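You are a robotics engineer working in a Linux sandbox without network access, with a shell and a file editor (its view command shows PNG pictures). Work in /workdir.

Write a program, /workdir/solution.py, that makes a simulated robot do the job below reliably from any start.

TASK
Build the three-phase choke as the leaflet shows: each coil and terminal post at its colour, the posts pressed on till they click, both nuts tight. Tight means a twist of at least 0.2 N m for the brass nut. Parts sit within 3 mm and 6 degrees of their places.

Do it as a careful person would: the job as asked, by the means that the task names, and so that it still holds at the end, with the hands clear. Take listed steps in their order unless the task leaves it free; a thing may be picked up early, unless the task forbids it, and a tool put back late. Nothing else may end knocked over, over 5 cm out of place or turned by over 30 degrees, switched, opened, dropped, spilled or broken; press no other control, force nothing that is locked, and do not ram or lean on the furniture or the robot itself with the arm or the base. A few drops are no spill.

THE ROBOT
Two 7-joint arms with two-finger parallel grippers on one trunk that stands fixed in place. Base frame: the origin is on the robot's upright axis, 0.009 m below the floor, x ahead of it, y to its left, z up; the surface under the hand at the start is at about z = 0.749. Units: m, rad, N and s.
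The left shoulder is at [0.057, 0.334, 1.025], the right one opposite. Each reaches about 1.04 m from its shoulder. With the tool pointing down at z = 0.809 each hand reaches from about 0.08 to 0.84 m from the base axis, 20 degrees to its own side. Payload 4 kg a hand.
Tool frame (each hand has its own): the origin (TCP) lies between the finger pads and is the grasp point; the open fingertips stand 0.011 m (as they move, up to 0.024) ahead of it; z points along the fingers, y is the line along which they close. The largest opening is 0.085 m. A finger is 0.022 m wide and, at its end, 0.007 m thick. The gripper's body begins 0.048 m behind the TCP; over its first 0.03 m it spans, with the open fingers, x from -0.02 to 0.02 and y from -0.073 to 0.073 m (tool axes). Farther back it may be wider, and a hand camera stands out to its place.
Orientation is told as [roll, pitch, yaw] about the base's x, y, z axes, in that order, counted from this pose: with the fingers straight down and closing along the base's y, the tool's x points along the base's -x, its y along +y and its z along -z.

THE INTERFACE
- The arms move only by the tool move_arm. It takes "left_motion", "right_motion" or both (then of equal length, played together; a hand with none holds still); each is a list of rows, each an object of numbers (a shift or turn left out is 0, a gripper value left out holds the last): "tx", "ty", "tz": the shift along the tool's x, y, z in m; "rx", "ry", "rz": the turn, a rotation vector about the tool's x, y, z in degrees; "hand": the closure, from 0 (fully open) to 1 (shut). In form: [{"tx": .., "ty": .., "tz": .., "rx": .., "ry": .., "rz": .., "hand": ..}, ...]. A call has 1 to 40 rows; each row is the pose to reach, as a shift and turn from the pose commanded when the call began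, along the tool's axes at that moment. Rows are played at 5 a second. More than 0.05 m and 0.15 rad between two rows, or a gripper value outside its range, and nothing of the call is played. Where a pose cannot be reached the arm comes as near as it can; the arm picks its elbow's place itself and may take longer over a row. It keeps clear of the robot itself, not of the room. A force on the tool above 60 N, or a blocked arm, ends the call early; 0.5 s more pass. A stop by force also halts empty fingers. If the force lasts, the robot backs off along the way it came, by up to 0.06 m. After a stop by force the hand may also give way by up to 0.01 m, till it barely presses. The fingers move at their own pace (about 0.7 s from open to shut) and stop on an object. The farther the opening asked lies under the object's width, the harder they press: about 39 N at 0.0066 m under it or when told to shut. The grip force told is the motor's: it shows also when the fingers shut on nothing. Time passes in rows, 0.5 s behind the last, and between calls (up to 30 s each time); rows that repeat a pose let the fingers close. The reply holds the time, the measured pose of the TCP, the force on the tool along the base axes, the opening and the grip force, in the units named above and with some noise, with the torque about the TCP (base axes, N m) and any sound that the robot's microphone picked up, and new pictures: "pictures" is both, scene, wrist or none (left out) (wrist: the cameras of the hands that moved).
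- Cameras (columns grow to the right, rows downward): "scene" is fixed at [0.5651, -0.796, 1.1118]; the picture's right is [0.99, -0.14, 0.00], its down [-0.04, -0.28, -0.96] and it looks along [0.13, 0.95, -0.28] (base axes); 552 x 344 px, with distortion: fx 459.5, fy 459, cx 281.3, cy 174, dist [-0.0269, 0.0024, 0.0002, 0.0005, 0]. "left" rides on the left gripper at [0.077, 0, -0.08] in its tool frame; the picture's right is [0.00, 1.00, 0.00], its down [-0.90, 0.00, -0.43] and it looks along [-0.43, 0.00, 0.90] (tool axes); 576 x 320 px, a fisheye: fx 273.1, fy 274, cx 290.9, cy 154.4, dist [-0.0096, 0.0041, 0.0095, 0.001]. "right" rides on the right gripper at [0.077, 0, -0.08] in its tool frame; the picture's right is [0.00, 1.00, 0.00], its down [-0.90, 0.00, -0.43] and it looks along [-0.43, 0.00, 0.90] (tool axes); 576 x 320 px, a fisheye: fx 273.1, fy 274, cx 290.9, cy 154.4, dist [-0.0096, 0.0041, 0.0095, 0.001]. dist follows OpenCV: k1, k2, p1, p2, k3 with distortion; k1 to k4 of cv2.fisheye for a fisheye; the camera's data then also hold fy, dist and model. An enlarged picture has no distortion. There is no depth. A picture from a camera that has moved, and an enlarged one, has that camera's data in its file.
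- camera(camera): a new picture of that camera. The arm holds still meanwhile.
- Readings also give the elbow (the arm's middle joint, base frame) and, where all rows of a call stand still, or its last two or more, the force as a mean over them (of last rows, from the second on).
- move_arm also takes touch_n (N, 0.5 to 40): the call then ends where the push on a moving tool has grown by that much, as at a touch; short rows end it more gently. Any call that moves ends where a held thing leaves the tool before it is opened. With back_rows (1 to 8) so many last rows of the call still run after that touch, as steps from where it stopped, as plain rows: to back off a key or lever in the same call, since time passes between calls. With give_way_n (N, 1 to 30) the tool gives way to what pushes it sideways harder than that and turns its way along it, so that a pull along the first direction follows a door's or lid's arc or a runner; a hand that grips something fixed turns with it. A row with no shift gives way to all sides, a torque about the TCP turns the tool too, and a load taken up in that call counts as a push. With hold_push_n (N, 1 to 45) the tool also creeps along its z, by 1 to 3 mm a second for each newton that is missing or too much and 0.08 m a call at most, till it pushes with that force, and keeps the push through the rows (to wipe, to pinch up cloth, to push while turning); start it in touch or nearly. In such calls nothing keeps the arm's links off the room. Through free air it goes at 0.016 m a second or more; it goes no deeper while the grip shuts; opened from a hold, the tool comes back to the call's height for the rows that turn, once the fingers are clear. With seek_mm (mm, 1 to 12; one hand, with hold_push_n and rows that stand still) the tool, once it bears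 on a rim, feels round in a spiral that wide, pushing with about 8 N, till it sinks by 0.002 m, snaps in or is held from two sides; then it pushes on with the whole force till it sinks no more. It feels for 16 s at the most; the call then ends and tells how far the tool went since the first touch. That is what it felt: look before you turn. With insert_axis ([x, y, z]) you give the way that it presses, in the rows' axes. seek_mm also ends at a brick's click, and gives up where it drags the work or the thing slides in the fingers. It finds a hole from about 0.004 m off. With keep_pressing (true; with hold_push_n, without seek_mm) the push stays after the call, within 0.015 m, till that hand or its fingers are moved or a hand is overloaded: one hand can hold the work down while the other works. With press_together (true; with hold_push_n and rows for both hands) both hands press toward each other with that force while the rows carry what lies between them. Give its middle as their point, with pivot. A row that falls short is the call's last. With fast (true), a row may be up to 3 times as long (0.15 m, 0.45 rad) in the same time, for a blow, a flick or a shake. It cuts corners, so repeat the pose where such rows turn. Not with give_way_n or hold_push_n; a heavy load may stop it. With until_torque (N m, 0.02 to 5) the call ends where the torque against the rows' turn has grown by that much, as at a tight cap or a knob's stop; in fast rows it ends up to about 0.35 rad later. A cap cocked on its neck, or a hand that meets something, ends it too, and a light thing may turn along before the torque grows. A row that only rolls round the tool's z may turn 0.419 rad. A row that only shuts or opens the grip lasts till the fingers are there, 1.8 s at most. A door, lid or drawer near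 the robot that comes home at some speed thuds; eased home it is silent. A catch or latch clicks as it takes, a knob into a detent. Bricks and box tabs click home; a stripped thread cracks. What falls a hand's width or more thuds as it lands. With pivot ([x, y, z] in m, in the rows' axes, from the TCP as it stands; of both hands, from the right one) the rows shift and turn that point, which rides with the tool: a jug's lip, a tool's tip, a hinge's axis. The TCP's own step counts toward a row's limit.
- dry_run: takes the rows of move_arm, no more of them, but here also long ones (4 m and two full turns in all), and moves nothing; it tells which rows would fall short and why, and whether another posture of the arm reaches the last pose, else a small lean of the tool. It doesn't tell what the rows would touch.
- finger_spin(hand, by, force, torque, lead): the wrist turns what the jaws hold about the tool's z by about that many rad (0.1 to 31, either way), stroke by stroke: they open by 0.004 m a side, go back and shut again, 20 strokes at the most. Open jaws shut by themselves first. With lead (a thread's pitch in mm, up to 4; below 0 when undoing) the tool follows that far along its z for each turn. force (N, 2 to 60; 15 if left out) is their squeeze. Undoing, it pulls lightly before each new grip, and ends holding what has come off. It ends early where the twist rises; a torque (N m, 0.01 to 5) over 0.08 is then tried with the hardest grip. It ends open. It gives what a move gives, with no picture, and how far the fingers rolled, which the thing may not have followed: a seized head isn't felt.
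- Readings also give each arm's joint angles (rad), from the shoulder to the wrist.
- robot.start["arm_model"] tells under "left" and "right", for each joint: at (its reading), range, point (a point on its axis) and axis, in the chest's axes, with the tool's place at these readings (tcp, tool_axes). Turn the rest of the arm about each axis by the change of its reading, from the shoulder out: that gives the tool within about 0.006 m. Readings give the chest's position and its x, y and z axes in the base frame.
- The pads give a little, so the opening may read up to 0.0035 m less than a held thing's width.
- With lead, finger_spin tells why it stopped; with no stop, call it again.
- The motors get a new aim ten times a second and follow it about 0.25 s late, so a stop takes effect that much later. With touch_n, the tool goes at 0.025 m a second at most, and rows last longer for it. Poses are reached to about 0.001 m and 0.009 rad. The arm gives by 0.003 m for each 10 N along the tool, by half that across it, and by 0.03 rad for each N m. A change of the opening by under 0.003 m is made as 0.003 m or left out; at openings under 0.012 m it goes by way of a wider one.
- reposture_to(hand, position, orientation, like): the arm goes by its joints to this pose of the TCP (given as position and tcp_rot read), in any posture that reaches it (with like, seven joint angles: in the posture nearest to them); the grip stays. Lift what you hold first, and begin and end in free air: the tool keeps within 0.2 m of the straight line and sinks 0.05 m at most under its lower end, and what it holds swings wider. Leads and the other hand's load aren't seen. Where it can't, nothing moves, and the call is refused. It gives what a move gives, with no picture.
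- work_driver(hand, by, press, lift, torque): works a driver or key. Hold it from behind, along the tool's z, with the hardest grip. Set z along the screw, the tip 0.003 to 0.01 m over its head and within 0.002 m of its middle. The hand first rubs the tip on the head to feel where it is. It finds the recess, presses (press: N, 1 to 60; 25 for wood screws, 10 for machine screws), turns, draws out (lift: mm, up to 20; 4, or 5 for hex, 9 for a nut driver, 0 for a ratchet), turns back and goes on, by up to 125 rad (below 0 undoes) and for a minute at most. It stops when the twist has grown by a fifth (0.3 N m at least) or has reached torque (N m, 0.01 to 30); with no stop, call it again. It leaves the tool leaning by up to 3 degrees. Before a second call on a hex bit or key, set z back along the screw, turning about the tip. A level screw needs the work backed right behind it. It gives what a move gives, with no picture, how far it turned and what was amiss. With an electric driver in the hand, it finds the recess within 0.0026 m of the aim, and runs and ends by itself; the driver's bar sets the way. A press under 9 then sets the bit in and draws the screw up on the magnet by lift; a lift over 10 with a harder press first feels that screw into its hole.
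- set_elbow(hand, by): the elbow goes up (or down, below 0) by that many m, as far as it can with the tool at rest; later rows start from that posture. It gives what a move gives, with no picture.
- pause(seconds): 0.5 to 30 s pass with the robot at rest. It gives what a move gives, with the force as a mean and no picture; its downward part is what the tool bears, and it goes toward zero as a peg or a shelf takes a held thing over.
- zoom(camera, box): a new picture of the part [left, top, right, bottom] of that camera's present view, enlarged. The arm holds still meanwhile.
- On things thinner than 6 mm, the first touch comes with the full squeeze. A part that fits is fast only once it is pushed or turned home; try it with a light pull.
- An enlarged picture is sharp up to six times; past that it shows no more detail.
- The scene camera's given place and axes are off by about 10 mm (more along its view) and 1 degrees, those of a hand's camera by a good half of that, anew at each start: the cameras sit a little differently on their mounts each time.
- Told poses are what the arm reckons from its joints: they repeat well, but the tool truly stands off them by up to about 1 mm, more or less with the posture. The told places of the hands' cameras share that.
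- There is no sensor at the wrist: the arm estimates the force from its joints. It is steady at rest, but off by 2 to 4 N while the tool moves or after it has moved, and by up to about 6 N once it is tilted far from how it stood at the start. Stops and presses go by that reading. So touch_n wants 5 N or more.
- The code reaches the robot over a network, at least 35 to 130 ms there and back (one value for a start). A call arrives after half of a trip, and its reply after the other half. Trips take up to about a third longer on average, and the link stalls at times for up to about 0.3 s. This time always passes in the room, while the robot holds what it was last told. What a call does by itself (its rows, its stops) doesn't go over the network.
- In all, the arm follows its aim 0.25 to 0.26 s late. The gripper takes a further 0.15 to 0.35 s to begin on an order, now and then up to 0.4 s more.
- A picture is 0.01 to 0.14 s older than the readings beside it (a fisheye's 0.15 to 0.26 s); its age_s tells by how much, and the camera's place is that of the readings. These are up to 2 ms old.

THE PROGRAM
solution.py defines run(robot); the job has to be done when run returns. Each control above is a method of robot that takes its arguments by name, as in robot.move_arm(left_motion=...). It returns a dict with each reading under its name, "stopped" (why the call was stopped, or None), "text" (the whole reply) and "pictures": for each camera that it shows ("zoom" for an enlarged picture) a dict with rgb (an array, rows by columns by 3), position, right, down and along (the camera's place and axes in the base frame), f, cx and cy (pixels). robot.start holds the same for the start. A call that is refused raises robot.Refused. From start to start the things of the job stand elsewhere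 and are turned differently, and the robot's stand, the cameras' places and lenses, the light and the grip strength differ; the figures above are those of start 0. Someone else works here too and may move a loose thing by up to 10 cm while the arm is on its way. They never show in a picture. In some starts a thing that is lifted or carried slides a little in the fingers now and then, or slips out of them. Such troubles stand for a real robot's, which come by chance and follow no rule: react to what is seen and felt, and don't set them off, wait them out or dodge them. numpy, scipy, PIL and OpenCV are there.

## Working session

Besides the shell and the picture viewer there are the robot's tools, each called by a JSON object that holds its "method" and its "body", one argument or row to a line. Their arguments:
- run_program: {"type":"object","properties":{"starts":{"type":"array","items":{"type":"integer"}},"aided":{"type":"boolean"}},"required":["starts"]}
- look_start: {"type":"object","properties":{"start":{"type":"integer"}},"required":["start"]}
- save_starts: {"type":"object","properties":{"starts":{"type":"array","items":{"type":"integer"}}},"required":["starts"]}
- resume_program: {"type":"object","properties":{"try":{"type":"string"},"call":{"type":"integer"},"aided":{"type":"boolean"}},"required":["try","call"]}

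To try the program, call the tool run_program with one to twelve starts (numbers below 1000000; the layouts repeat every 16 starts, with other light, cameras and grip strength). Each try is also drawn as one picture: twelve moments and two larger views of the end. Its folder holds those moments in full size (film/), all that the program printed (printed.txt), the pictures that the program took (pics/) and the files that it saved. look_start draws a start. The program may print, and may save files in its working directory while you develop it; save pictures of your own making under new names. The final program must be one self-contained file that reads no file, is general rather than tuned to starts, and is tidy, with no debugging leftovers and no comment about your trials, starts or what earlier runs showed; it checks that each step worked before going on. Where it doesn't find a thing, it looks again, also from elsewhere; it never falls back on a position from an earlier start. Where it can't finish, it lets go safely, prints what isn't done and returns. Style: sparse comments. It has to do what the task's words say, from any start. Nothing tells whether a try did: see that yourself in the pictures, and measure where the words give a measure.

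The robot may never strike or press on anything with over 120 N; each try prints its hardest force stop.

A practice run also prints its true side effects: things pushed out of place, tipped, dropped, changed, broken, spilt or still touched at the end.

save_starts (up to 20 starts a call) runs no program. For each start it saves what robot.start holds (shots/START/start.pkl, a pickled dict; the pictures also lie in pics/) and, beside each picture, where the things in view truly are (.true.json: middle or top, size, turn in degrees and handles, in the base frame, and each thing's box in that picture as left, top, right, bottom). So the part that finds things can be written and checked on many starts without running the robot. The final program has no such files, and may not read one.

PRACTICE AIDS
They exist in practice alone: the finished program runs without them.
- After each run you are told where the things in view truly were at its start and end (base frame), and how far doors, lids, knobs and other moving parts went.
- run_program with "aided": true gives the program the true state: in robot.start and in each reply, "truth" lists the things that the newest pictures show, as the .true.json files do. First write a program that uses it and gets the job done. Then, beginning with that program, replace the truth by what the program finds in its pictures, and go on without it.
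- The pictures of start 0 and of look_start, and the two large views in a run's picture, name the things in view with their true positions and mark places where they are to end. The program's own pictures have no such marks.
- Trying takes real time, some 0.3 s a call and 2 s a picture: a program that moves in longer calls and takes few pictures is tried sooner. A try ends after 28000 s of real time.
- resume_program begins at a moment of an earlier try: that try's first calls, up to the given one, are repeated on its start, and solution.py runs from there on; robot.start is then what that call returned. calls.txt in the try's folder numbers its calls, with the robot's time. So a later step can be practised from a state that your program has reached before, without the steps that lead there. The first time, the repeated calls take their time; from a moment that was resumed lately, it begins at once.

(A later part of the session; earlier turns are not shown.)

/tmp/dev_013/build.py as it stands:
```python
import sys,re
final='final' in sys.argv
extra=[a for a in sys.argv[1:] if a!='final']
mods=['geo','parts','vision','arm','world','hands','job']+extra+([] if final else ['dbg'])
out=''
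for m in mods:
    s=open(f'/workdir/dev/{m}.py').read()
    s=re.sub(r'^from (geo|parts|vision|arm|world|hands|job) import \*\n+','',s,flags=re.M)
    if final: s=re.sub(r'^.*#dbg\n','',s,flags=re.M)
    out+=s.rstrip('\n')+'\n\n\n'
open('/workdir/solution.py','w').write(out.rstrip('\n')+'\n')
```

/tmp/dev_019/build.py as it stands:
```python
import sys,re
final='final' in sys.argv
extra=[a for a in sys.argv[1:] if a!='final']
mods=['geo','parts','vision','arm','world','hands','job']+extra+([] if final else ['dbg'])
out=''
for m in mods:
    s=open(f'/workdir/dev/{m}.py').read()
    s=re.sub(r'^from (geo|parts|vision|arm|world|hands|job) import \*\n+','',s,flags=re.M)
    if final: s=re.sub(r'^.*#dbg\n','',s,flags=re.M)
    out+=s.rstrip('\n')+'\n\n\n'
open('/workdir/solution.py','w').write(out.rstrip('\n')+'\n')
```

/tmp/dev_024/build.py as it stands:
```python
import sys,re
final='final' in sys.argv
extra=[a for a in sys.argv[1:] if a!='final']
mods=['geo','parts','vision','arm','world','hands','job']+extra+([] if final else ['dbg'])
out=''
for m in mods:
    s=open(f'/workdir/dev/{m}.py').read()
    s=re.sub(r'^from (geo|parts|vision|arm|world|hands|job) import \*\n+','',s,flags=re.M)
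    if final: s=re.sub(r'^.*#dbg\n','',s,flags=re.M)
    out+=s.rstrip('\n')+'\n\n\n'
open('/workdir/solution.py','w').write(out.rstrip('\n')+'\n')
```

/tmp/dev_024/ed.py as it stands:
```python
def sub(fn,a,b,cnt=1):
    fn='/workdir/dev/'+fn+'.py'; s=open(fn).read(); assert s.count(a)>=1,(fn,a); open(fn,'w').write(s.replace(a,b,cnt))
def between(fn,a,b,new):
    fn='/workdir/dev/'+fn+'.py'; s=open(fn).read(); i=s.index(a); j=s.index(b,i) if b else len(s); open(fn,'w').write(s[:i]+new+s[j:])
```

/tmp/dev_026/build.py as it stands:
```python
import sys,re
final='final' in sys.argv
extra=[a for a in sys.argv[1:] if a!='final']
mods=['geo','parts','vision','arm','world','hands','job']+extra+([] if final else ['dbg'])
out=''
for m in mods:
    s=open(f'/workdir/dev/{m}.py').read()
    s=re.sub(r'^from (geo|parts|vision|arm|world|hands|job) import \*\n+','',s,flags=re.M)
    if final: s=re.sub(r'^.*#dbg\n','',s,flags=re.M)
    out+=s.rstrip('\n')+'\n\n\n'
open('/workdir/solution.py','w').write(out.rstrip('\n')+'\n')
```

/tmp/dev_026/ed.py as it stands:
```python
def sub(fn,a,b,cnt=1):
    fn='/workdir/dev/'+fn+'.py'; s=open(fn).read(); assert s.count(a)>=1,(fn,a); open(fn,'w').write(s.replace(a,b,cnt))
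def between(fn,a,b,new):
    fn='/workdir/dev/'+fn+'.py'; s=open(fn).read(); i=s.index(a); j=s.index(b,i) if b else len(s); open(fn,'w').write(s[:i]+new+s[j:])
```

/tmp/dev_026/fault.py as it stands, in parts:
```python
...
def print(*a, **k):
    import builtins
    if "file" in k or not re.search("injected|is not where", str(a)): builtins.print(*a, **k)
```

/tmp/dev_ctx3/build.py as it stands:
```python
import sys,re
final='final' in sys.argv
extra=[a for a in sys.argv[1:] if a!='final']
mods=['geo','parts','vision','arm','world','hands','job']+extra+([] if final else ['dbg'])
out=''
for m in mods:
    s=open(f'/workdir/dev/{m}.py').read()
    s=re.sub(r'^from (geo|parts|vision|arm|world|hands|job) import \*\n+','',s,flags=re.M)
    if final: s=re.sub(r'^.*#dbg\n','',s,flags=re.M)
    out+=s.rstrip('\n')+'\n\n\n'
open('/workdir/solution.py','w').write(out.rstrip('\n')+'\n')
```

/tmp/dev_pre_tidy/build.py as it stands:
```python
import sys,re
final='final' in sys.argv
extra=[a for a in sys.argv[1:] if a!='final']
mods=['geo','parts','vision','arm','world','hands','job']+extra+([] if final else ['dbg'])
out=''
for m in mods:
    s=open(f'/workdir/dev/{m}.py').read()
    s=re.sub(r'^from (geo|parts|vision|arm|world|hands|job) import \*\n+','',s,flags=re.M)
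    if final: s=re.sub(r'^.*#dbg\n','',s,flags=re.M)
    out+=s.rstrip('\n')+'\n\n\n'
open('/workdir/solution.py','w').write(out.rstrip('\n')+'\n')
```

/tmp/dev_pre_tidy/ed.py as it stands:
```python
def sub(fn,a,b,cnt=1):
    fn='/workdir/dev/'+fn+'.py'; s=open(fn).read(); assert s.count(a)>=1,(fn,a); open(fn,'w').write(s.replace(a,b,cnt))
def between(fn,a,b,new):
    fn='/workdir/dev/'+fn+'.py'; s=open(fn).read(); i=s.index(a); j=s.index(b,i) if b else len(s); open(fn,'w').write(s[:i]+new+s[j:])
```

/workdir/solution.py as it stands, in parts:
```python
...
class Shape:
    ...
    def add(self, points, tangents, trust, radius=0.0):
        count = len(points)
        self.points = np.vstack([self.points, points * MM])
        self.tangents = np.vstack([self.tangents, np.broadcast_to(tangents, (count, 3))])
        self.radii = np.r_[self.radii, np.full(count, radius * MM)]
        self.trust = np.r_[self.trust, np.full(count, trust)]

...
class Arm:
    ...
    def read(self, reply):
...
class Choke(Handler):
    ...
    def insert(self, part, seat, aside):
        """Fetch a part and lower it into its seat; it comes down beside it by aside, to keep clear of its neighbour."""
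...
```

```bash
cd /workdir && python3 dev/build.py final && python3 - <<'EOF'
import ast,re,builtins
s=open('/workdir/solution.py').read(); t=ast.parse(s)
print(len(s.splitlines()),'lines; longest',max(map(len,s.splitlines())))
print('debug words:',re.findall(r'\b(note|show|dump|Spy|mm\(|hl\(|open\(|pickle|truth|dbg|time\.sleep)\b',s))
defined=set(dir(builtins))
for n in ast.walk(t):
    if isinstance(n,(ast.FunctionDef,ast.ClassDef)): defined.add(n.name)
    elif isinstance(n,ast.Name) and isinstance(n.ctx,ast.Store): defined.add(n.id)
    elif isinstance(n,ast.arg): defined.add(n.arg)
    elif isinstance(n,ast.alias): defined.add(n.asname or n.name)
    elif isinstance(n,ast.ExceptHandler) and n.name: defined.add(n.name)
print('undefined:',{n.id for n in ast.walk(t) if isinstance(n,ast.Name)}-defined)
print('used once:',[d for d in defined-set(dir(builtins)) if len(re.findall(r'\b'+d+r'\b',s))==1])
EOF
grep -n "#" solution.py | cut -c1-140; grep -n "show" solution.py | cut -c1-120; cp solution.py /tmp/final_027.py
```

```text
2189 lines; longest 120
debug words: ['show', 'show', 'show']
undefined: set()
used once: ['__str__']
16:# ---------------------------------------------------------------- poses
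71:# ---------------------------------------------------------------- shapes
191:# ---------------------------------------------------------------- the kit, in mm, z = 0 under each part
418:# ---------------------------------------------------------------- seeing
669:# ---------------------------------------------------------------- the arms
937:# ---------------------------------------------------------------- what lies where
961:# A place (mm) where the fingers can close along one axis of a part, however it lies, reaching so deep below it.
1274:# ---------------------------------------------------------------- handling parts
1337:    # ------------------------------------------------------------ looking
1493:    # ------------------------------------------------------------ planning
1598:    # ------------------------------------------------------------ picking and setting down
1838:# ---------------------------------------------------------------- the job
1845:# Heights in mm: of the seat over the table, and over the seat: where the part enters, and where it may come to rest.
374:    """The outline that the two finger pads show to the hand's own camera."""
441:    def shows(self, pixels, border=3):
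489:        index = index[self.view.shows(self.view.project(seen[index])) & ~grazing]
509:        """The share of the shape's near side that this view shows."""
633:        if not view.shows(view.project(place(sight.to_camera, centre)), -40):
657:    """A patch's chroma as a complex number, and its brightness against the picture's. None where no view shows it."
1163:        """The part that the views show at this pose, or None if its colours or its place rule it out."""
1867:                raise Trouble(f"the {arm.name} camera does not show its own fingers")
```

```bash
cd /workdir && python3 - <<'EOF'
import sys; sys.path.insert(0,'/workdir/dev')
from ed import sub
sub('geo','import re\n','''"""Builds the three-phase choke: sleeves, packs, coils, yoke, clamp bar, nuts and terminal posts, in that order.

Parts are found by fitting their edges to the hand cameras' pictures, lowered into place by touch and looked at again.
"""
import re
''')
EOF
python3 dev/build.py final && head -20 solution.py && python3 -c "import solution" && cp solution.py /tmp/final_027.py; rm -rf __pycache__; df -h /workdir | tail -1
```

```text
"""Builds the three-phase choke: sleeves, packs, coils, yoke, clamp bar, nuts and terminal posts, in that order.

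Parts are found by fitting their edges to the hand cameras' pictures, lowered into place by touch and looked at again.
"""
import re
from collections import namedtuple
from contextlib import suppress
from functools import cached_property, lru_cache
from itertools import chain, islice, permutations, product, takewhile, zip_longest

import cv2
import numpy as np
from scipy.ndimage import maximum_filter1d
from scipy.spatial.transform import Rotation

MM = 0.001
UP = np.array([0.0, 0.0, 1.0])


# ---------------------------------------------------------------- poses
/dev/vda        252G  6.5G   75G   8% /
```

{"method": "run_program", "body": {
  "starts": [52,53,54,55,56,57,58,59,60,61,62,63]
}}

```text
start 52: the program ran to its end; ended at 1408 s after 497 calls; force stops 0; side effects: none; picture: runs/027_start52/film.png
truly, at the start (base frame, m): choke foot middle [0.602, 0.0, 0.801], turned -97.0 degrees; lamination pack middle [0.667, 0.195, 0.784], turned -97.0 degrees; lamination pack middle [0.711, 0.19, 0.784], turned -97.0 degrees; lamination pack middle [0.755, 0.184, 0.784], turned -97.0 degrees; red coil middle [0.417, -0.178, 0.766], turned -57.0 degrees; yellow coil middle [0.538, -0.192, 0.766], turned -94.0 degrees; blue coil middle [0.622, -0.207, 0.766], turned -96.0 degrees; yoke pack middle [0.724, -0.193, 0.748], turned -97.0 degrees; clamp bar middle [0.501, -0.006, 0.749], turned -92.0 degrees; insulating sleeve middle [0.753, 0.044, 0.793], turned -103.0 degrees; insulating sleeve middle [0.741, -0.007, 0.793], turned -103.0 degrees; red terminal post middle [0.451, 0.066, 0.753], turned -86.0 degrees; yellow terminal post middle [0.508, 0.154, 0.753], turned -66.0 degrees; blue terminal post middle [0.463, 0.17, 0.753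], turned -103.0 degrees; brass nut middle [0.591, 0.161, 0.746], turned -105.0 degrees; brass nut middle [0.59, 0.244, 0.746], turned -127.0 degrees
truly, at the end (base frame, m): choke foot middle [0.602, 0.0, 0.801], turned -97.0 degrees; lamination pack middle [0.613, -0.001, 0.783], turned -97.0 degrees; lamination pack middle [0.603, 0.0, 0.783], turned -97.0 degrees; lamination pack middle [0.593, 0.002, 0.783], turned -97.0 degrees; red coil middle [0.609, 0.051, 0.791], turned 83.0 degrees; yellow coil middle [0.603, 0.0, 0.791], turned -98.0 degrees; blue coil middle [0.597, -0.049, 0.791], turned -97.0 degrees; yoke pack middle [0.603, 0.0, 0.833], turned -98.0 degrees; clamp bar middle [0.603, 0.0, 0.845], turned -97.0 degrees; insulating sleeve middle [0.592, -0.084, 0.792], turned -126.0 degrees; red terminal post middle [0.608, 0.036, 0.862], turned -168.0 degrees; yellow terminal post middle [0.603, 0.0, 0.862], turned -164.0 degrees; blue terminal post middle [0.598, -0.036, 0.862], turned 159.0 degrees; brass nut middle [0.592, -0.084, 0.855], turned 55.0 degrees; brass nut middle [0.613, 0.084, 0.855], turned -149.0 degrees; washer carton middle [0.397, -0.642, 0.747], turned -2.0 degrees
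The choke is built.

start 53: the program ran to its end; ended at 1434 s after 542 calls; force stops 0; side effects: none; picture: runs/027_start53/film.png
truly, at the start (base frame, m): choke foot middle [0.626, -0.058, 0.809], turned -108.0 degrees; lamination pack middle [0.687, 0.167, 0.792], turned -107.0 degrees; lamination pack middle [0.729, 0.154, 0.792], turned -107.0 degrees; lamination pack middle [0.771, 0.141, 0.792], turned -107.0 degrees; red coil middle [0.512, -0.319, 0.774], turned -98.0 degrees; yellow coil middle [0.47, -0.196, 0.774], turned -71.0 degrees; blue coil middle [0.555, -0.223, 0.774], turned -64.0 degrees; yoke pack middle [0.701, -0.313, 0.756], turned -86.0 degrees; clamp bar middle [0.52, -0.052, 0.756], turned -99.0 degrees; insulating sleeve middle [0.737, -0.032, 0.801], turned -103.0 degrees; insulating sleeve middle [0.726, -0.083, 0.801], turned -103.0 degrees; red terminal post middle [0.499, 0.084, 0.761], turned -118.0 degrees; yellow terminal post middle [0.564, 0.137, 0.761], turned -122.0 degrees; blue terminal post middle [0.404, 0.076, 0.761], turned -121.0 degrees; brass nut middle [0.622, 0.135, 0.754], turned -97.0 degrees; brass nut middle [0.603, 0.2, 0.754], turned -105.0 degrees
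truly, at the end (base frame, m): choke foot middle [0.626, -0.058, 0.809], turned -108.0 degrees; lamination pack middle [0.636, -0.061, 0.791], turned -108.0 degrees; lamination pack middle [0.627, -0.058, 0.791], turned -108.0 degrees; lamination pack middle [0.617, -0.054, 0.791], turned -108.0 degrees; red coil middle [0.643, -0.01, 0.799], turned -109.0 degrees; yellow coil middle [0.628, -0.057, 0.799], turned -108.0 degrees; blue coil middle [0.611, -0.104, 0.799], turned -108.0 degrees; yoke pack middle [0.626, -0.058, 0.841], turned -108.0 degrees; clamp bar middle [0.627, -0.058, 0.852], turned -108.0 degrees; insulating sleeve middle [0.653, 0.023, 0.8], turned -76.0 degrees; insulating sleeve middle [0.599, -0.139, 0.8], turned -167.0 degrees; red terminal post middle [0.638, -0.024, 0.87], turned -170.0 degrees; yellow terminal post middle [0.627, -0.058, 0.87], turned 130.0 degrees; blue terminal post middle [0.616, -0.093, 0.87], turned 116.0 degrees; brass nut middle [0.6, -0.139, 0.862], turned 88.0 degrees; brass nut middle [0.653, 0.023, 0.863], turned -108.0 degrees
fit the red post: the red post is not where it was
The choke is built.

start 54: the program ran to its end; ended at 1445 s after 514 calls; force stops 0; side effects: none; picture: runs/027_start54/film.png
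truly, at the start (base frame, m): choke foot middle [0.615, 0.066, 0.809], turned -91.0 degrees; lamination pack middle [0.639, 0.272, 0.792], turned -92.0 degrees; lamination pack middle [0.683, 0.27, 0.792], turned -92.0 degrees; lamination pack middle [0.727, 0.269, 0.792], turned -92.0 degrees; red coil middle [0.485, -0.207, 0.774], turned -90.0 degrees; yellow coil middle [0.405, -0.055, 0.774], turned -88.0 degrees; blue coil middle [0.612, -0.113, 0.774], turned -91.0 degrees; yoke pack middle [0.694, -0.109, 0.756], turned -88.0 degrees; clamp bar middle [0.5, 0.009, 0.757], turned -82.0 degrees; insulating sleeve middle [0.724, 0.156, 0.801], turned -92.0 degrees; insulating sleeve middle [0.723, 0.104, 0.801], turned -92.0 degrees; red terminal post middle [0.57, 0.241, 0.761], turned -83.0 degrees; yellow terminal post middle [0.499, 0.183, 0.761], turned -104.0 degrees; blue terminal post middle [0.492, 0.299, 0.761], turned -89.0 degrees; brass nut middle [0.543, 0.198, 0.754], turned -86.0 degrees; brass nut middle [0.433, 0.217, 0.754], turned -105.0 degrees
truly, at the end (base frame, m): choke foot middle [0.615, 0.066, 0.809], turned -91.0 degrees; lamination pack middle [0.625, 0.066, 0.791], turned -91.0 degrees; lamination pack middle [0.615, 0.066, 0.791], turned -91.0 degrees; lamination pack middle [0.605, 0.066, 0.791], turned -91.0 degrees; red coil middle [0.617, 0.115, 0.799], turned -91.0 degrees; yellow coil middle [0.615, 0.066, 0.799], turned -91.0 degrees; blue coil middle [0.614, 0.015, 0.799], turned -91.0 degrees; yoke pack middle [0.615, 0.067, 0.841], turned -91.0 degrees; clamp bar middle [0.616, 0.066, 0.852], turned -91.0 degrees; insulating sleeve middle [0.617, 0.151, 0.8], turned -79.0 degrees; insulating sleeve middle [0.613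, -0.019, 0.8], turned -64.0 degrees; red terminal post middle [0.617, 0.102, 0.87], turned -40.0 degrees; yellow terminal post middle [0.616, 0.066, 0.87], turned -32.0 degrees; blue terminal post middle [0.615, 0.03, 0.87], turned -45.0 degrees; brass nut middle [0.613, -0.019, 0.863], turned 161.0 degrees; brass nut middle [0.617, 0.151, 0.863], turned -162.0 degrees
fit the yellow post: the yellow post is not where it was
The choke is built.

start 55: the program ran to its end; ended at 1472 s after 541 calls; force stops 0; side effects: none; picture: runs/027_start55/film.png
truly, at the start (base frame, m): choke foot middle [0.606, -0.002, 0.811], turned -91.0 degrees; lamination pack middle [0.654, 0.185, 0.794], turned -77.0 degrees; lamination pack middle [0.697, 0.195, 0.794], turned -77.0 degrees; lamination pack middle [0.739, 0.205, 0.794], turned -77.0 degrees; red coil middle [0.522, -0.235, 0.776], turned -84.0 degrees; yellow coil middle [0.64, -0.149, 0.776], turned -97.0 degrees; blue coil middle [0.625, -0.277, 0.776], turned -72.0 degrees; yoke pack middle [0.713, -0.205, 0.758], turned -85.0 degrees; clamp bar middle [0.471, -0.017, 0.759], turned -89.0 degrees; insulating sleeve middle [0.713, 0.021, 0.803], turned -77.0 degrees; insulating sleeve middle [0.725, -0.03, 0.803], turned -77.0 degrees; red terminal post middle [0.497, 0.148, 0.763], turned -75.0 degrees; yellow terminal post middle [0.529, 0.092, 0.763], turned -59.0 degrees; blue terminal post middle [0.394, 0.228, 0.763], turned -58.0 degrees; brass nut middle [0.579, 0.136, 0.756], turned -56.0 degrees; brass nut middle [0.576, 0.213, 0.756], turned -67.0 degrees
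truly, at the end (base frame, m): choke foot middle [0.606, -0.002, 0.811], turned -91.0 degrees; lamination pack middle [0.616, -0.002, 0.793], turned -91.0 degrees; lamination pack middle [0.606, -0.002, 0.793], turned -91.0 degrees; lamination pack middle [0.596, -0.002, 0.793], turned -92.0 degrees; red coil middle [0.608, 0.048, 0.801], turned -92.0 degrees; yellow coil middle [0.607, -0.002, 0.801], turned -91.0 degrees; blue coil middle [0.605, -0.052, 0.801], turned -91.0 degrees; yoke pack middle [0.606, -0.002, 0.843], turned -91.0 degrees; clamp bar middle [0.607, -0.001, 0.854], turned -91.0 degrees; insulating sleeve middle [0.608, 0.082, 0.802], turned 11.0 degrees; insulating sleeve middle [0.603, -0.087, 0.802], turned -19.0 degrees; red terminal post middle [0.607, 0.035, 0.872], turned -152.0 degrees; yellow terminal post middle [0.607, -0.001, 0.872], turned -136.0 degrees; blue terminal post middle [0.606, -0.037, 0.872], turned -164.0 degrees; brass nut middle [0.604, -0.087, 0.865], turned -141.0 degrees; brass nut middle [0.608, 0.083, 0.865], turned -93.0 degrees
fit the red coil: the red coil is not where it was
The choke is built.

start 56: the program ran to its end; ended at 1591 s after 591 calls; force stops 0; side effects: none; picture: runs/027_start56/film.png
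truly, at the start (base frame, m): choke foot middle [0.666, -0.007, 0.801], turned -88.0 degrees; lamination pack middle [0.678, 0.205, 0.784], turned -91.0 degrees; lamination pack middle [0.721, 0.205, 0.784], turned -91.0 degrees; lamination pack middle [0.765, 0.204, 0.784], turned -91.0 degrees; red coil middle [0.598, -0.275, 0.766], turned -94.0 degrees; yellow coil middle [0.468, -0.09, 0.766], turned -80.0 degrees; blue coil middle [0.63, -0.17, 0.766], turned -123.0 degrees; yoke pack middle [0.75, -0.17, 0.748], turned -88.0 degrees; clamp bar middle [0.536, -0.031, 0.749], turned -84.0 degrees; insulating sleeve middle [0.762, 0.079, 0.793], turned -87.0 degrees; insulating sleeve middle [0.765, 0.027, 0.793], turned -87.0 degrees; red terminal post middle [0.461, 0.015, 0.753], turned -62.0 degrees; yellow terminal post middle [0.482, 0.179, 0.753], turned -89.0 degrees; blue terminal post middle [0.456, 0.136, 0.753], turned -53.0 degrees; brass nut middle [0.615, 0.138, 0.746], turned -77.0 degrees; brass nut middle [0.619, 0.211, 0.746], turned -77.0 degrees
truly, at the end (base frame, m): choke foot middle [0.664, -0.009, 0.801], turned -87.0 degrees; lamination pack middle [0.674, -0.008, 0.783], turned -87.0 degrees; lamination pack middle [0.664, -0.008, 0.783], turned -87.0 degrees; lamination pack middle [0.654, -0.009, 0.783], turned -87.0 degrees; red coil middle [0.661, 0.042, 0.791], turned -87.0 degrees; yellow coil middle [0.664, -0.008, 0.791], turned -87.0 degrees; blue coil middle [0.666, -0.058, 0.791], turned -87.0 degrees; yoke pack middle [0.664, -0.008, 0.833], turned -87.0 degrees; clamp bar middle [0.664, -0.008, 0.844], turned -87.0 degrees; insulating sleeve middle [0.658, 0.076, 0.792], turned -83.0 degrees; insulating sleeve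 middle [0.668, -0.093, 0.792], turned -19.0 degrees; red terminal post middle [0.662, 0.028, 0.862], turned -104.0 degrees; yellow terminal post middle [0.664, -0.008, 0.862], turned -177.0 degrees; blue terminal post middle [0.666, -0.044, 0.862], turned -139.0 degrees; brass nut middle [0.668, -0.094, 0.855], turned 143.0 degrees; brass nut middle [0.659, 0.076, 0.855], turned -81.0 degrees
fit the sleeve: the left arm stopped: stopped in row 9 (left hand): the held thing left the tool; the commanded pose is now the measured one
The choke is built.

start 57: the program ran to its end; ended at 1486 s after 546 calls; force stops 0; side effects: none; picture: runs/027_start57/film.png
truly, at the start (base frame, m): choke foot middle [0.63, 0.016, 0.798], turned -102.0 degrees; lamination pack middle [0.674, 0.234, 0.781], turned -94.0 degrees; lamination pack middle [0.718, 0.231, 0.781], turned -94.0 degrees; lamination pack middle [0.762, 0.228, 0.781], turned -94.0 degrees; red coil middle [0.549, -0.248, 0.763], turned -97.0 degrees; yellow coil middle [0.5, -0.136, 0.763], turned -115.0 degrees; blue coil middle [0.607, -0.163, 0.763], turned -84.0 degrees; yoke pack middle [0.705, -0.236, 0.745], turned -91.0 degrees; clamp bar middle [0.516, 0.013, 0.745], turned -90.0 degrees; insulating sleeve middle [0.743, 0.034, 0.79], turned -89.0 degrees; insulating sleeve middle [0.744, -0.018, 0.79], turned -89.0 degrees; red terminal post middle [0.436, 0.047, 0.75], turned -105.0 degrees; yellow terminal post middle [0.44, 0.171, 0.75], turned -103.0 degrees; blue terminal post middle [0.502, 0.175, 0.75], turned -95.0 degrees; brass nut middle [0.574, 0.16, 0.743], turned -102.0 degrees; brass nut middle [0.577, 0.269, 0.743], turned -105.0 degrees
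truly, at the end (base frame, m): choke foot middle [0.63, 0.016, 0.798], turned -102.0 degrees; lamination pack middle [0.64, 0.014, 0.78], turned -102.0 degrees; lamination pack middle [0.63, 0.016, 0.78], turned -102.0 degrees; lamination pack middle [0.62, 0.018, 0.78], turned -102.0 degrees; red coil middle [0.641, 0.065, 0.788], turned -102.0 degrees; yellow coil middle [0.63, 0.016, 0.788], turned -102.0 degrees; blue coil middle [0.619, -0.033, 0.788], turned -102.0 degrees; yoke pack middle [0.631, 0.016, 0.829], turned -102.0 degrees; clamp bar middle [0.63, 0.015, 0.841], turned -102.0 degrees; insulating sleeve middle [0.648, 0.099, 0.789], turned -87.0 degrees; insulating sleeve middle [0.612, -0.066, 0.789], turned -86.0 degrees; red terminal post middle [0.638, 0.051, 0.859], turned -57.0 degrees; yellow terminal post middle [0.63, 0.015, 0.859], turned -55.0 degrees; blue terminal post middle [0.623, -0.02, 0.858], turned -47.0 degrees; brass nut middle [0.612, -0.067, 0.851], turned 126.0 degrees; brass nut middle [0.647, 0.099, 0.851], turned -131.0 degrees
fit the nut: the left arm stopped: stopped in row 9 (left hand): the held thing left the tool; the commanded pose is now the measured one
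The choke is built.

start 58: the program ran to its end; ended at 1349 s after 501 calls; force stops 0; side effects: none; picture: runs/027_start58/film.png
truly, at the start (base frame, m): choke foot middle [0.652, 0.034, 0.802], turned -94.0 degrees; lamination pack middle [0.667, 0.275, 0.785], turned -71.0 degrees; lamination pack middle [0.709, 0.289, 0.785], turned -71.0 degrees; lamination pack middle [0.751, 0.303, 0.785], turned -71.0 degrees; red coil middle [0.49, -0.108, 0.767], turned -93.0 degrees; yellow coil middle [0.594, -0.143, 0.767], turned -105.0 degrees; blue coil middle [0.661, -0.246, 0.767], turned -52.0 degrees; yoke pack middle [0.796, -0.119, 0.749], turned -56.0 degrees; clamp bar middle [0.552, 0.014, 0.749], turned -82.0 degrees; insulating sleeve middle [0.768, 0.077, 0.794], turned -104.0 degrees; insulating sleeve middle [0.755, 0.027, 0.794], turned -104.0 degrees; red terminal post middle [0.475, 0.062, 0.754], turned -91.0 degrees; yellow terminal post middle [0.434, 0.112, 0.754], turned -64.0 degrees; blue terminal post middle [0.413, 0.235, 0.754], turned -107.0 degrees; brass nut middle [0.576, 0.198, 0.747], turned -87.0 degrees; brass nut middle [0.572, 0.286, 0.747], turned -65.0 degrees
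truly, at the end (base frame, m): choke foot middle [0.652, 0.034, 0.802], turned -94.0 degrees; lamination pack middle [0.662, 0.032, 0.784], turned -94.0 degrees; lamination pack middle [0.652, 0.033, 0.784], turned -94.0 degrees; lamination pack middle [0.642, 0.034, 0.784], turned -94.0 degrees; red coil middle [0.656, 0.083, 0.792], turned -94.0 degrees; yellow coil middle [0.652, 0.032, 0.792], turned -95.0 degrees; blue coil middle [0.649, -0.016, 0.792], turned -95.0 degrees; yoke pack middle [0.653, 0.034, 0.834], turned -94.0 degrees; clamp bar middle [0.653, 0.034, 0.845], turned -94.0 degrees; insulating sleeve middle [0.659, 0.118, 0.793], turned -109.0 degrees; insulating sleeve middle [0.646, -0.051, 0.793], turned -109.0 degrees; red terminal post middle [0.655, 0.07, 0.863], turned -35.0 degrees; yellow terminal post middle [0.653, 0.034, 0.863], turned 7.0 degrees; blue terminal post middle [0.65, -0.002, 0.863], turned -52.0 degrees; brass nut middle [0.646, -0.051, 0.855], turned 172.0 degrees; brass nut middle [0.659, 0.118, 0.856], turned -130.0 degrees
The choke is built.

start 59: the program ran to its end; ended at 1563 s after 592 calls; force stops 0; side effects: none; picture: runs/027_start59/film.png
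truly, at the start (base frame, m): choke foot middle [0.639, 0.0, 0.803], turned -89.0 degrees; lamination pack middle [0.651, 0.258, 0.786], turned -94.0 degrees; lamination pack middle [0.695, 0.255, 0.786], turned -94.0 degrees; lamination pack middle [0.739, 0.252, 0.786], turned -94.0 degrees; red coil middle [0.462, -0.226, 0.768], turned -110.0 degrees; yellow coil middle [0.525, -0.141, 0.768], turned -66.0 degrees; blue coil middle [0.644, -0.169, 0.768], turned -81.0 degrees; yoke pack middle [0.722, -0.227, 0.75], turned -88.0 degrees; clamp bar middle [0.522, 0.013, 0.75], turned -67.0 degrees; insulating sleeve middle [0.732, 0.004, 0.795], turned -78.0 degrees; insulating sleeve middle [0.742, -0.047, 0.795], turned -78.0 degrees; red terminal post middle [0.537, 0.14, 0.755], turned -90.0 degrees; yellow terminal post middle [0.624, 0.141, 0.755], turned -120.0 degrees; blue terminal post middle [0.516, 0.264, 0.755], turned -82.0 degrees; brass nut middle [0.735, 0.084, 0.748], turned -107.0 degrees; brass nut middle [0.475, 0.185, 0.748], turned -52.0 degrees
truly, at the end (base frame, m): choke foot middle [0.639, 0.0, 0.803], turned -89.0 degrees; lamination pack middle [0.65, 0.0, 0.785], turned -89.0 degrees; lamination pack middle [0.64, 0.0, 0.785], turned -89.0 degrees; lamination pack middle [0.63, 0.0, 0.785], turned -89.0 degrees; red coil middle [0.639, 0.049, 0.793], turned -89.0 degrees; yellow coil middle [0.64, 0.0, 0.793], turned -89.0 degrees; blue coil middle [0.64, -0.05, 0.793], turned -89.0 degrees; yoke pack middle [0.64, 0.001, 0.834], turned -89.0 degrees; clamp bar middle [0.64, 0.001, 0.846], turned -89.0 degrees; insulating sleeve middle [0.638, 0.085, 0.794], turned -19.0 degrees; insulating sleeve middle [0.641, -0.085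, 0.794], turned -79.0 degrees; red terminal post middle [0.639, 0.037, 0.864], turned -44.0 degrees; yellow terminal post middle [0.64, 0.001, 0.863], turned -104.0 degrees; blue terminal post middle [0.64, -0.035, 0.863], turned -171.0 degrees; brass nut middle [0.64, -0.085, 0.856], turned 151.0 degrees; brass nut middle [0.638, 0.085, 0.856], turned -85.0 degrees
fit the nut: the right arm stopped: stopped in row 7 (right hand): the held thing left the tool; the commanded pose is now the measured one
fit the nut: the right arm stopped: stopped in row 9 (right hand): the held thing left the tool; the commanded pose is now the measured one
fit the nut: the right arm stopped: stopped in row 5 (right hand): the held thing left the tool; the commanded pose is now the measured one
The choke is built.

start 60: the program ran to its end; ended at 1389 s after 507 calls; force stops 0; side effects: none; picture: runs/027_start60/film.png
truly, at the start (base frame, m): choke foot middle [0.62, 0.032, 0.806], turned -87.0 degrees; lamination pack middle [0.663, 0.221, 0.789], turned -84.0 degrees; lamination pack middle [0.707, 0.226, 0.789], turned -84.0 degrees; lamination pack middle [0.751, 0.231, 0.789], turned -84.0 degrees; red coil middle [0.48, -0.194, 0.771], turned -87.0 degrees; yellow coil middle [0.572, -0.135, 0.771], turned -71.0 degrees; blue coil middle [0.663, -0.205, 0.771], turned -84.0 degrees; yoke pack middle [0.744, -0.189, 0.753], turned -98.0 degrees; clamp bar middle [0.499, 0.013, 0.754], turned -99.0 degrees; insulating sleeve middle [0.712, 0.092, 0.798], turned -66.0 degrees; insulating sleeve middle [0.734, 0.045, 0.798], turned -66.0 degrees; red terminal post middle [0.421, 0.093, 0.758], turned -78.0 degrees; yellow terminal post middle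 [0.523, 0.229, 0.758], turned -58.0 degrees; blue terminal post middle [0.449, 0.271, 0.758], turned -66.0 degrees; brass nut middle [0.604, 0.167, 0.751], turned -108.0 degrees; brass nut middle [0.564, 0.291, 0.751], turned -61.0 degrees
truly, at the end (base frame, m): choke foot middle [0.62, 0.032, 0.806], turned -87.0 degrees; lamination pack middle [0.63, 0.032, 0.788], turned -87.0 degrees; lamination pack middle [0.62, 0.031, 0.788], turned -87.0 degrees; lamination pack middle [0.61, 0.031, 0.788], turned -87.0 degrees; red coil middle [0.619, 0.081, 0.796], turned -88.0 degrees; yellow coil middle [0.62, 0.032, 0.796], turned -87.0 degrees; blue coil middle [0.622, -0.018, 0.796], turned -87.0 degrees; yoke pack middle [0.621, 0.032, 0.838], turned -87.0 degrees; clamp bar middle [0.621, 0.031, 0.849], turned -87.0 degrees; insulating sleeve middle [0.616, 0.116, 0.797], turned -19.0 degrees; insulating sleeve middle [0.625, -0.053, 0.797], turned -79.0 degrees; red terminal post middle [0.619, 0.067, 0.867], turned -16.0 degrees; yellow terminal post middle [0.621, 0.031, 0.867], turned 4.0 degrees; blue terminal post middle [0.622, -0.005, 0.867], turned -18.0 degrees; brass nut middle [0.624, -0.053, 0.86], turned 100.0 degrees; brass nut middle [0.616, 0.116, 0.86], turned -99.0 degrees
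fit the yellow post: the yellow post is not where it was
The choke is built.

start 61: the program ran to its end; ended at 1546 s after 571 calls; force stops 0; side effects: none; picture: runs/027_start61/film.png
truly, at the start (base frame, m): choke foot middle [0.687, 0.082, 0.803], turned -79.0 degrees; lamination pack middle [0.68, 0.326, 0.786], turned -96.0 degrees; lamination pack middle [0.724, 0.322, 0.786], turned -96.0 degrees; lamination pack middle [0.768, 0.318, 0.786], turned -96.0 degrees; red coil middle [0.541, -0.139, 0.768], turned -90.0 degrees; yellow coil middle [0.543, -0.058, 0.768], turned -63.0 degrees; blue coil middle [0.769, -0.203, 0.768], turned -78.0 degrees; yoke pack middle [0.853, -0.124, 0.75], turned -90.0 degrees; clamp bar middle [0.607, 0.023, 0.751], turned -75.0 degrees; insulating sleeve middle [0.807, 0.134, 0.795], turned -105.0 degrees; insulating sleeve middle [0.794, 0.084, 0.795], turned -105.0 degrees; red terminal post middle [0.487, 0.068, 0.755], turned -89.0 degrees; yellow terminal post middle [0.455, 0.107, 0.755], turned -57.0 degrees; blue terminal post middle [0.519, 0.236, 0.755], turned -65.0 degrees; brass nut middle [0.633, 0.205, 0.748], turned -70.0 degrees; brass nut middle [0.601, 0.266, 0.748], turned -99.0 degrees
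truly, at the end (base frame, m): choke foot middle [0.686, 0.082, 0.803], turned -96.0 degrees; lamination pack middle [0.696, 0.08, 0.785], turned -96.0 degrees; lamination pack middle [0.686, 0.081, 0.785], turned -96.0 degrees; lamination pack middle [0.676, 0.082, 0.785], turned -96.0 degrees; red coil middle [0.692, 0.13, 0.793], turned -96.0 degrees; yellow coil middle [0.687, 0.081, 0.793], turned -96.0 degrees; blue coil middle [0.681, 0.031, 0.793], turned -96.0 degrees; yoke pack middle [0.686, 0.082, 0.835], turned -96.0 degrees; clamp bar middle [0.686, 0.082, 0.847], turned -96.0 degrees; insulating sleeve middle [0.695, 0.166, 0.794], turned -100.0 degrees; insulating sleeve middle [0.677, -0.003, 0.794], turned -129.0 degrees; red terminal post middle [0.69, 0.117, 0.864], turned -35.0 degrees; yellow terminal post middle [0.686, 0.082, 0.864], turned 12.0 degrees; blue terminal post middle [0.682, 0.046, 0.864], turned -11.0 degrees; brass nut middle [0.677, -0.003, 0.857], turned 170.0 degrees; brass nut middle [0.695, 0.166, 0.857], turned -104.0 degrees
The choke is built.

start 62: the program ran to its end; ended at 1346 s after 471 calls; force stops 0; side effects: none; picture: runs/027_start62/film.png
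truly, at the start (base frame, m): choke foot middle [0.614, 0.088, 0.812], turned -84.0 degrees; lamination pack middle [0.643, 0.325, 0.795], turned -95.0 degrees; lamination pack middle [0.687, 0.321, 0.795], turned -95.0 degrees; lamination pack middle [0.73, 0.317, 0.795], turned -95.0 degrees; red coil middle [0.423, -0.054, 0.777], turned -80.0 degrees; yellow coil middle [0.596, -0.114, 0.777], turned -79.0 degrees; blue coil middle [0.571, -0.201, 0.777], turned -81.0 degrees; yoke pack middle [0.772, -0.14, 0.759], turned -81.0 degrees; clamp bar middle [0.512, 0.052, 0.759], turned -87.0 degrees; insulating sleeve middle [0.74, 0.048, 0.804], turned -101.0 degrees; insulating sleeve middle [0.73, -0.003, 0.804], turned -101.0 degrees; red terminal post middle [0.426, 0.127, 0.764], turned -91.0 degrees; yellow terminal post middle [0.506, 0.194, 0.764], turned -119.0 degrees; blue terminal post middle [0.576, 0.353, 0.764], turned -81.0 degrees; brass nut middle [0.589, 0.243, 0.757], turned -81.0 degrees; brass nut middle [0.562, 0.291, 0.757], turned -72.0 degrees
truly, at the end (base frame, m): choke foot middle [0.614, 0.088, 0.812], turned -84.0 degrees; lamination pack middle [0.625, 0.089, 0.794], turned -84.0 degrees; lamination pack middle [0.615, 0.088, 0.794], turned -84.0 degrees; lamination pack middle [0.605, 0.087, 0.794], turned -84.0 degrees; red coil middle [0.61, 0.138, 0.802], turned -84.0 degrees; yellow coil middle [0.616, 0.088, 0.802], turned -84.0 degrees; blue coil middle [0.621, 0.039, 0.802], turned -84.0 degrees; yoke pack middle [0.615, 0.089, 0.844], turned -84.0 degrees; clamp bar middle [0.615, 0.088, 0.855], turned -84.0 degrees; insulating sleeve middle [0.606, 0.173, 0.803], turned -50.0 degrees; insulating sleeve middle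 [0.623, 0.003, 0.803], turned -35.0 degrees; red terminal post middle [0.611, 0.124, 0.873], turned -26.0 degrees; yellow terminal post middle [0.615, 0.088, 0.873], turned -53.0 degrees; blue terminal post middle [0.619, 0.052, 0.873], turned -31.0 degrees; brass nut middle [0.623, 0.004, 0.865], turned 111.0 degrees; brass nut middle [0.606, 0.173, 0.866], turned -125.0 degrees
The choke is built.

start 63: the program ran to its end; ended at 1453 s after 530 calls; force stops 0; side effects: none; picture: runs/027_start63/film.png
truly, at the start (base frame, m): choke foot middle [0.629, -0.019, 0.799], turned -93.0 degrees; lamination pack middle [0.65, 0.175, 0.782], turned -84.0 degrees; lamination pack middle [0.694, 0.18, 0.782], turned -84.0 degrees; lamination pack middle [0.738, 0.184, 0.782], turned -84.0 degrees; red coil middle [0.426, -0.242, 0.764], turned -97.0 degrees; yellow coil middle [0.56, -0.171, 0.764], turned -120.0 degrees; blue coil middle [0.651, -0.244, 0.764], turned -128.0 degrees; yoke pack middle [0.736, -0.164, 0.746], turned -84.0 degrees; clamp bar middle [0.466, -0.075, 0.747], turned -110.0 degrees; insulating sleeve middle [0.735, -0.009, 0.791], turned -85.0 degrees; insulating sleeve middle [0.739, -0.061, 0.791], turned -85.0 degrees; red terminal post middle [0.468, 0.104, 0.751], turned -86.0 degrees; yellow terminal post middle [0.479, 0.192, 0.751], turned -100.0 degrees; blue terminal post middle [0.565, 0.272, 0.751], turned -70.0 degrees; brass nut middle [0.526, 0.066, 0.744], turned -66.0 degrees; brass nut middle [0.574, 0.134, 0.744], turned -75.0 degrees
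truly, at the end (base frame, m): choke foot middle [0.629, -0.019, 0.799], turned -93.0 degrees; lamination pack middle [0.639, -0.019, 0.781], turned -93.0 degrees; lamination pack middle [0.629, -0.019, 0.781], turned -93.0 degrees; lamination pack middle [0.619, -0.018, 0.781], turned -93.0 degrees; red coil middle [0.632, 0.031, 0.789], turned -93.0 degrees; yellow coil middle [0.63, -0.019, 0.789], turned -93.0 degrees; blue coil middle [0.627, -0.069, 0.789], turned -94.0 degrees; yoke pack middle [0.629, -0.018, 0.831], turned -93.0 degrees; clamp bar middle [0.629, -0.019, 0.842], turned -93.0 degrees; insulating sleeve middle [0.634, 0.066, 0.79], turned -64.0 degrees; insulating sleeve middle [0.624, -0.104, 0.79], turned -118.0 degrees; red terminal post middle [0.631, 0.017, 0.86], turned -149.0 degrees; yellow terminal post middle [0.629, -0.019, 0.86], turned 167.0 degrees; blue terminal post middle [0.627, -0.055, 0.86], turned -164.0 degrees; brass nut middle [0.624, -0.104, 0.853], turned 166.0 degrees; brass nut middle [0.634, 0.066, 0.853], turned -95.0 degrees
fit the sleeve: the right arm stopped: stopped in row 10 (right hand): the held thing left the tool; the commanded pose is now the measured one
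fit the blue coil: the right arm stopped: stopped in row 8 (right hand): the held thing left the tool; the commanded pose is now the measured one
The choke is built.
```

```bash
cd /workdir && ls runs/027_start52 runs/027_start52/film; ls runs/027_start52/pics | grep png | tail -40 | tr '\n' ' '; cat runs/027_start52/printed.txt | cut -c1-200; cat mont.py
```

```text
runs/027_start52:
calls.txt
film
film.png
pics
printed.txt
solution.py

runs/027_start52/film:
00_0s.png
01_30s.png
02_106s.png
03_138s.png
04_178s.png
05_249s.png
06_312s.png
07_439s.png
08_546s.png
09_800s.png
10_1281s.png
11_1408s.png
333_zoom.png 342_zoom.png 354_zoom.png 355_zoom.png 357_zoom.png 364_zoom.png 365_zoom.png 366_zoom.png 368_zoom.png 381_zoom.png 392_zoom.png 400_zoom.png 401_zoom.png 403_zoom.png 414_zoom.png 423_zoom.png 431_zoom.png 441_zoom.png 442_zoom.png 443_zoom.png 445_zoom.png 454_zoom.png 456_zoom.png 471_zoom.png 473_zoom.png 481_zoom.png 482_zoom.png 483_zoom.png 485_zoom.png 494_zoom.png 496_zoom.png 509_zoom.png 511_zoom.png 520_zoom.png 521_zoom.png 522_zoom.png 524_zoom.png 532_zoom.png 534_zoom.png 545_zoom.png The choke is built.
import sys,cv2,numpy as np
def mont(out,cols,files,scale=1):
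    ims=[cv2.imread(f) if isinstance(f,str) else f for f in files]
    h=max(i.shape[0] for i in ims);w=max(i.shape[1] for i in ims)
    rows=(len(ims)+cols-1)//cols
    g=np.zeros((rows*h,cols*w,3),np.uint8)
    for k,i in enumerate(ims): g[k//cols*h:k//cols*h+i.shape[0],k%cols*w:k%cols*w+i.shape[1]]=i
    if scale!=1: g=cv2.resize(g,None,fx=scale,fy=scale,interpolation=cv2.INTER_AREA if scale<1 else cv2.INTER_CUBIC)
    cv2.imwrite(out,g)
if __name__=='__main__':
    mont('/workdir/pics/m.png',int(sys.argv[1]),sys.argv[3:],float(sys.argv[2]))
```

View /workdir/runs/027_start52/film.png

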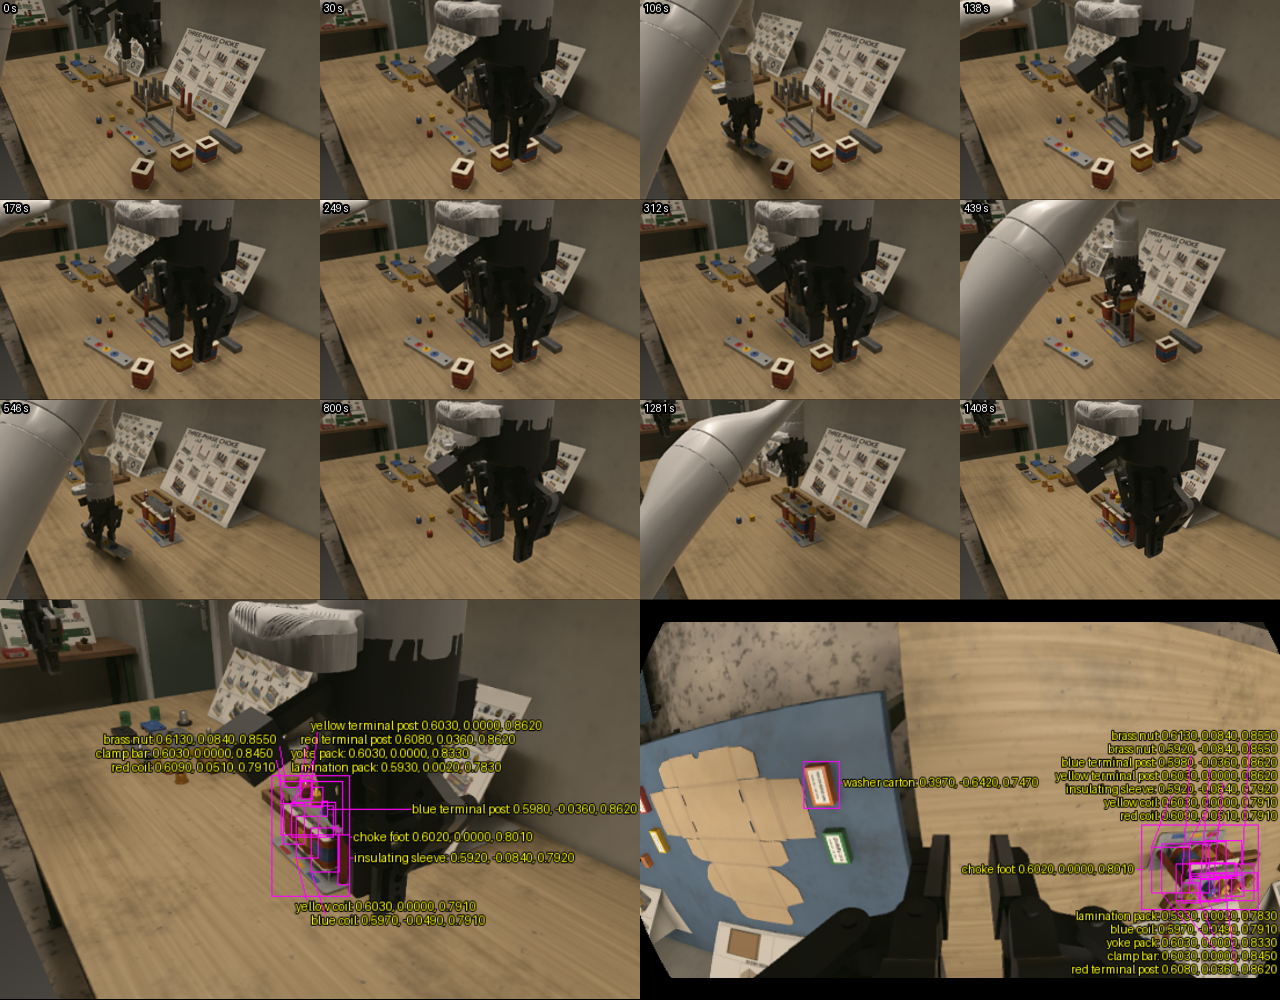

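```bash
cd /workdir && ls runs/027_start52/pics | grep png | sed -n '60,80p' | tr '\n' ' '; P=runs/027_start52/pics; python3 mont.py 4 0.55 $(ls $P/*.png | awk -F/ '{n=$NF+0} n>=285 && n<=332' | tail -10) $P/482_zoom.png $P/521_zoom.png
```

```text
235_zoom.png 237_zoom.png 246_zoom.png 249_zoom.png 256_zoom.png 257_zoom.png 258_zoom.png 260_zoom.png 267_zoom.png 269_zoom.png 276_zoom.png 278_zoom.png 280_zoom.png 286_zoom.png 288_zoom.png 296_zoom.png 297_zoom.png 299_zoom.png 305_zoom.png 309_zoom.png 317_zoom.png 
```

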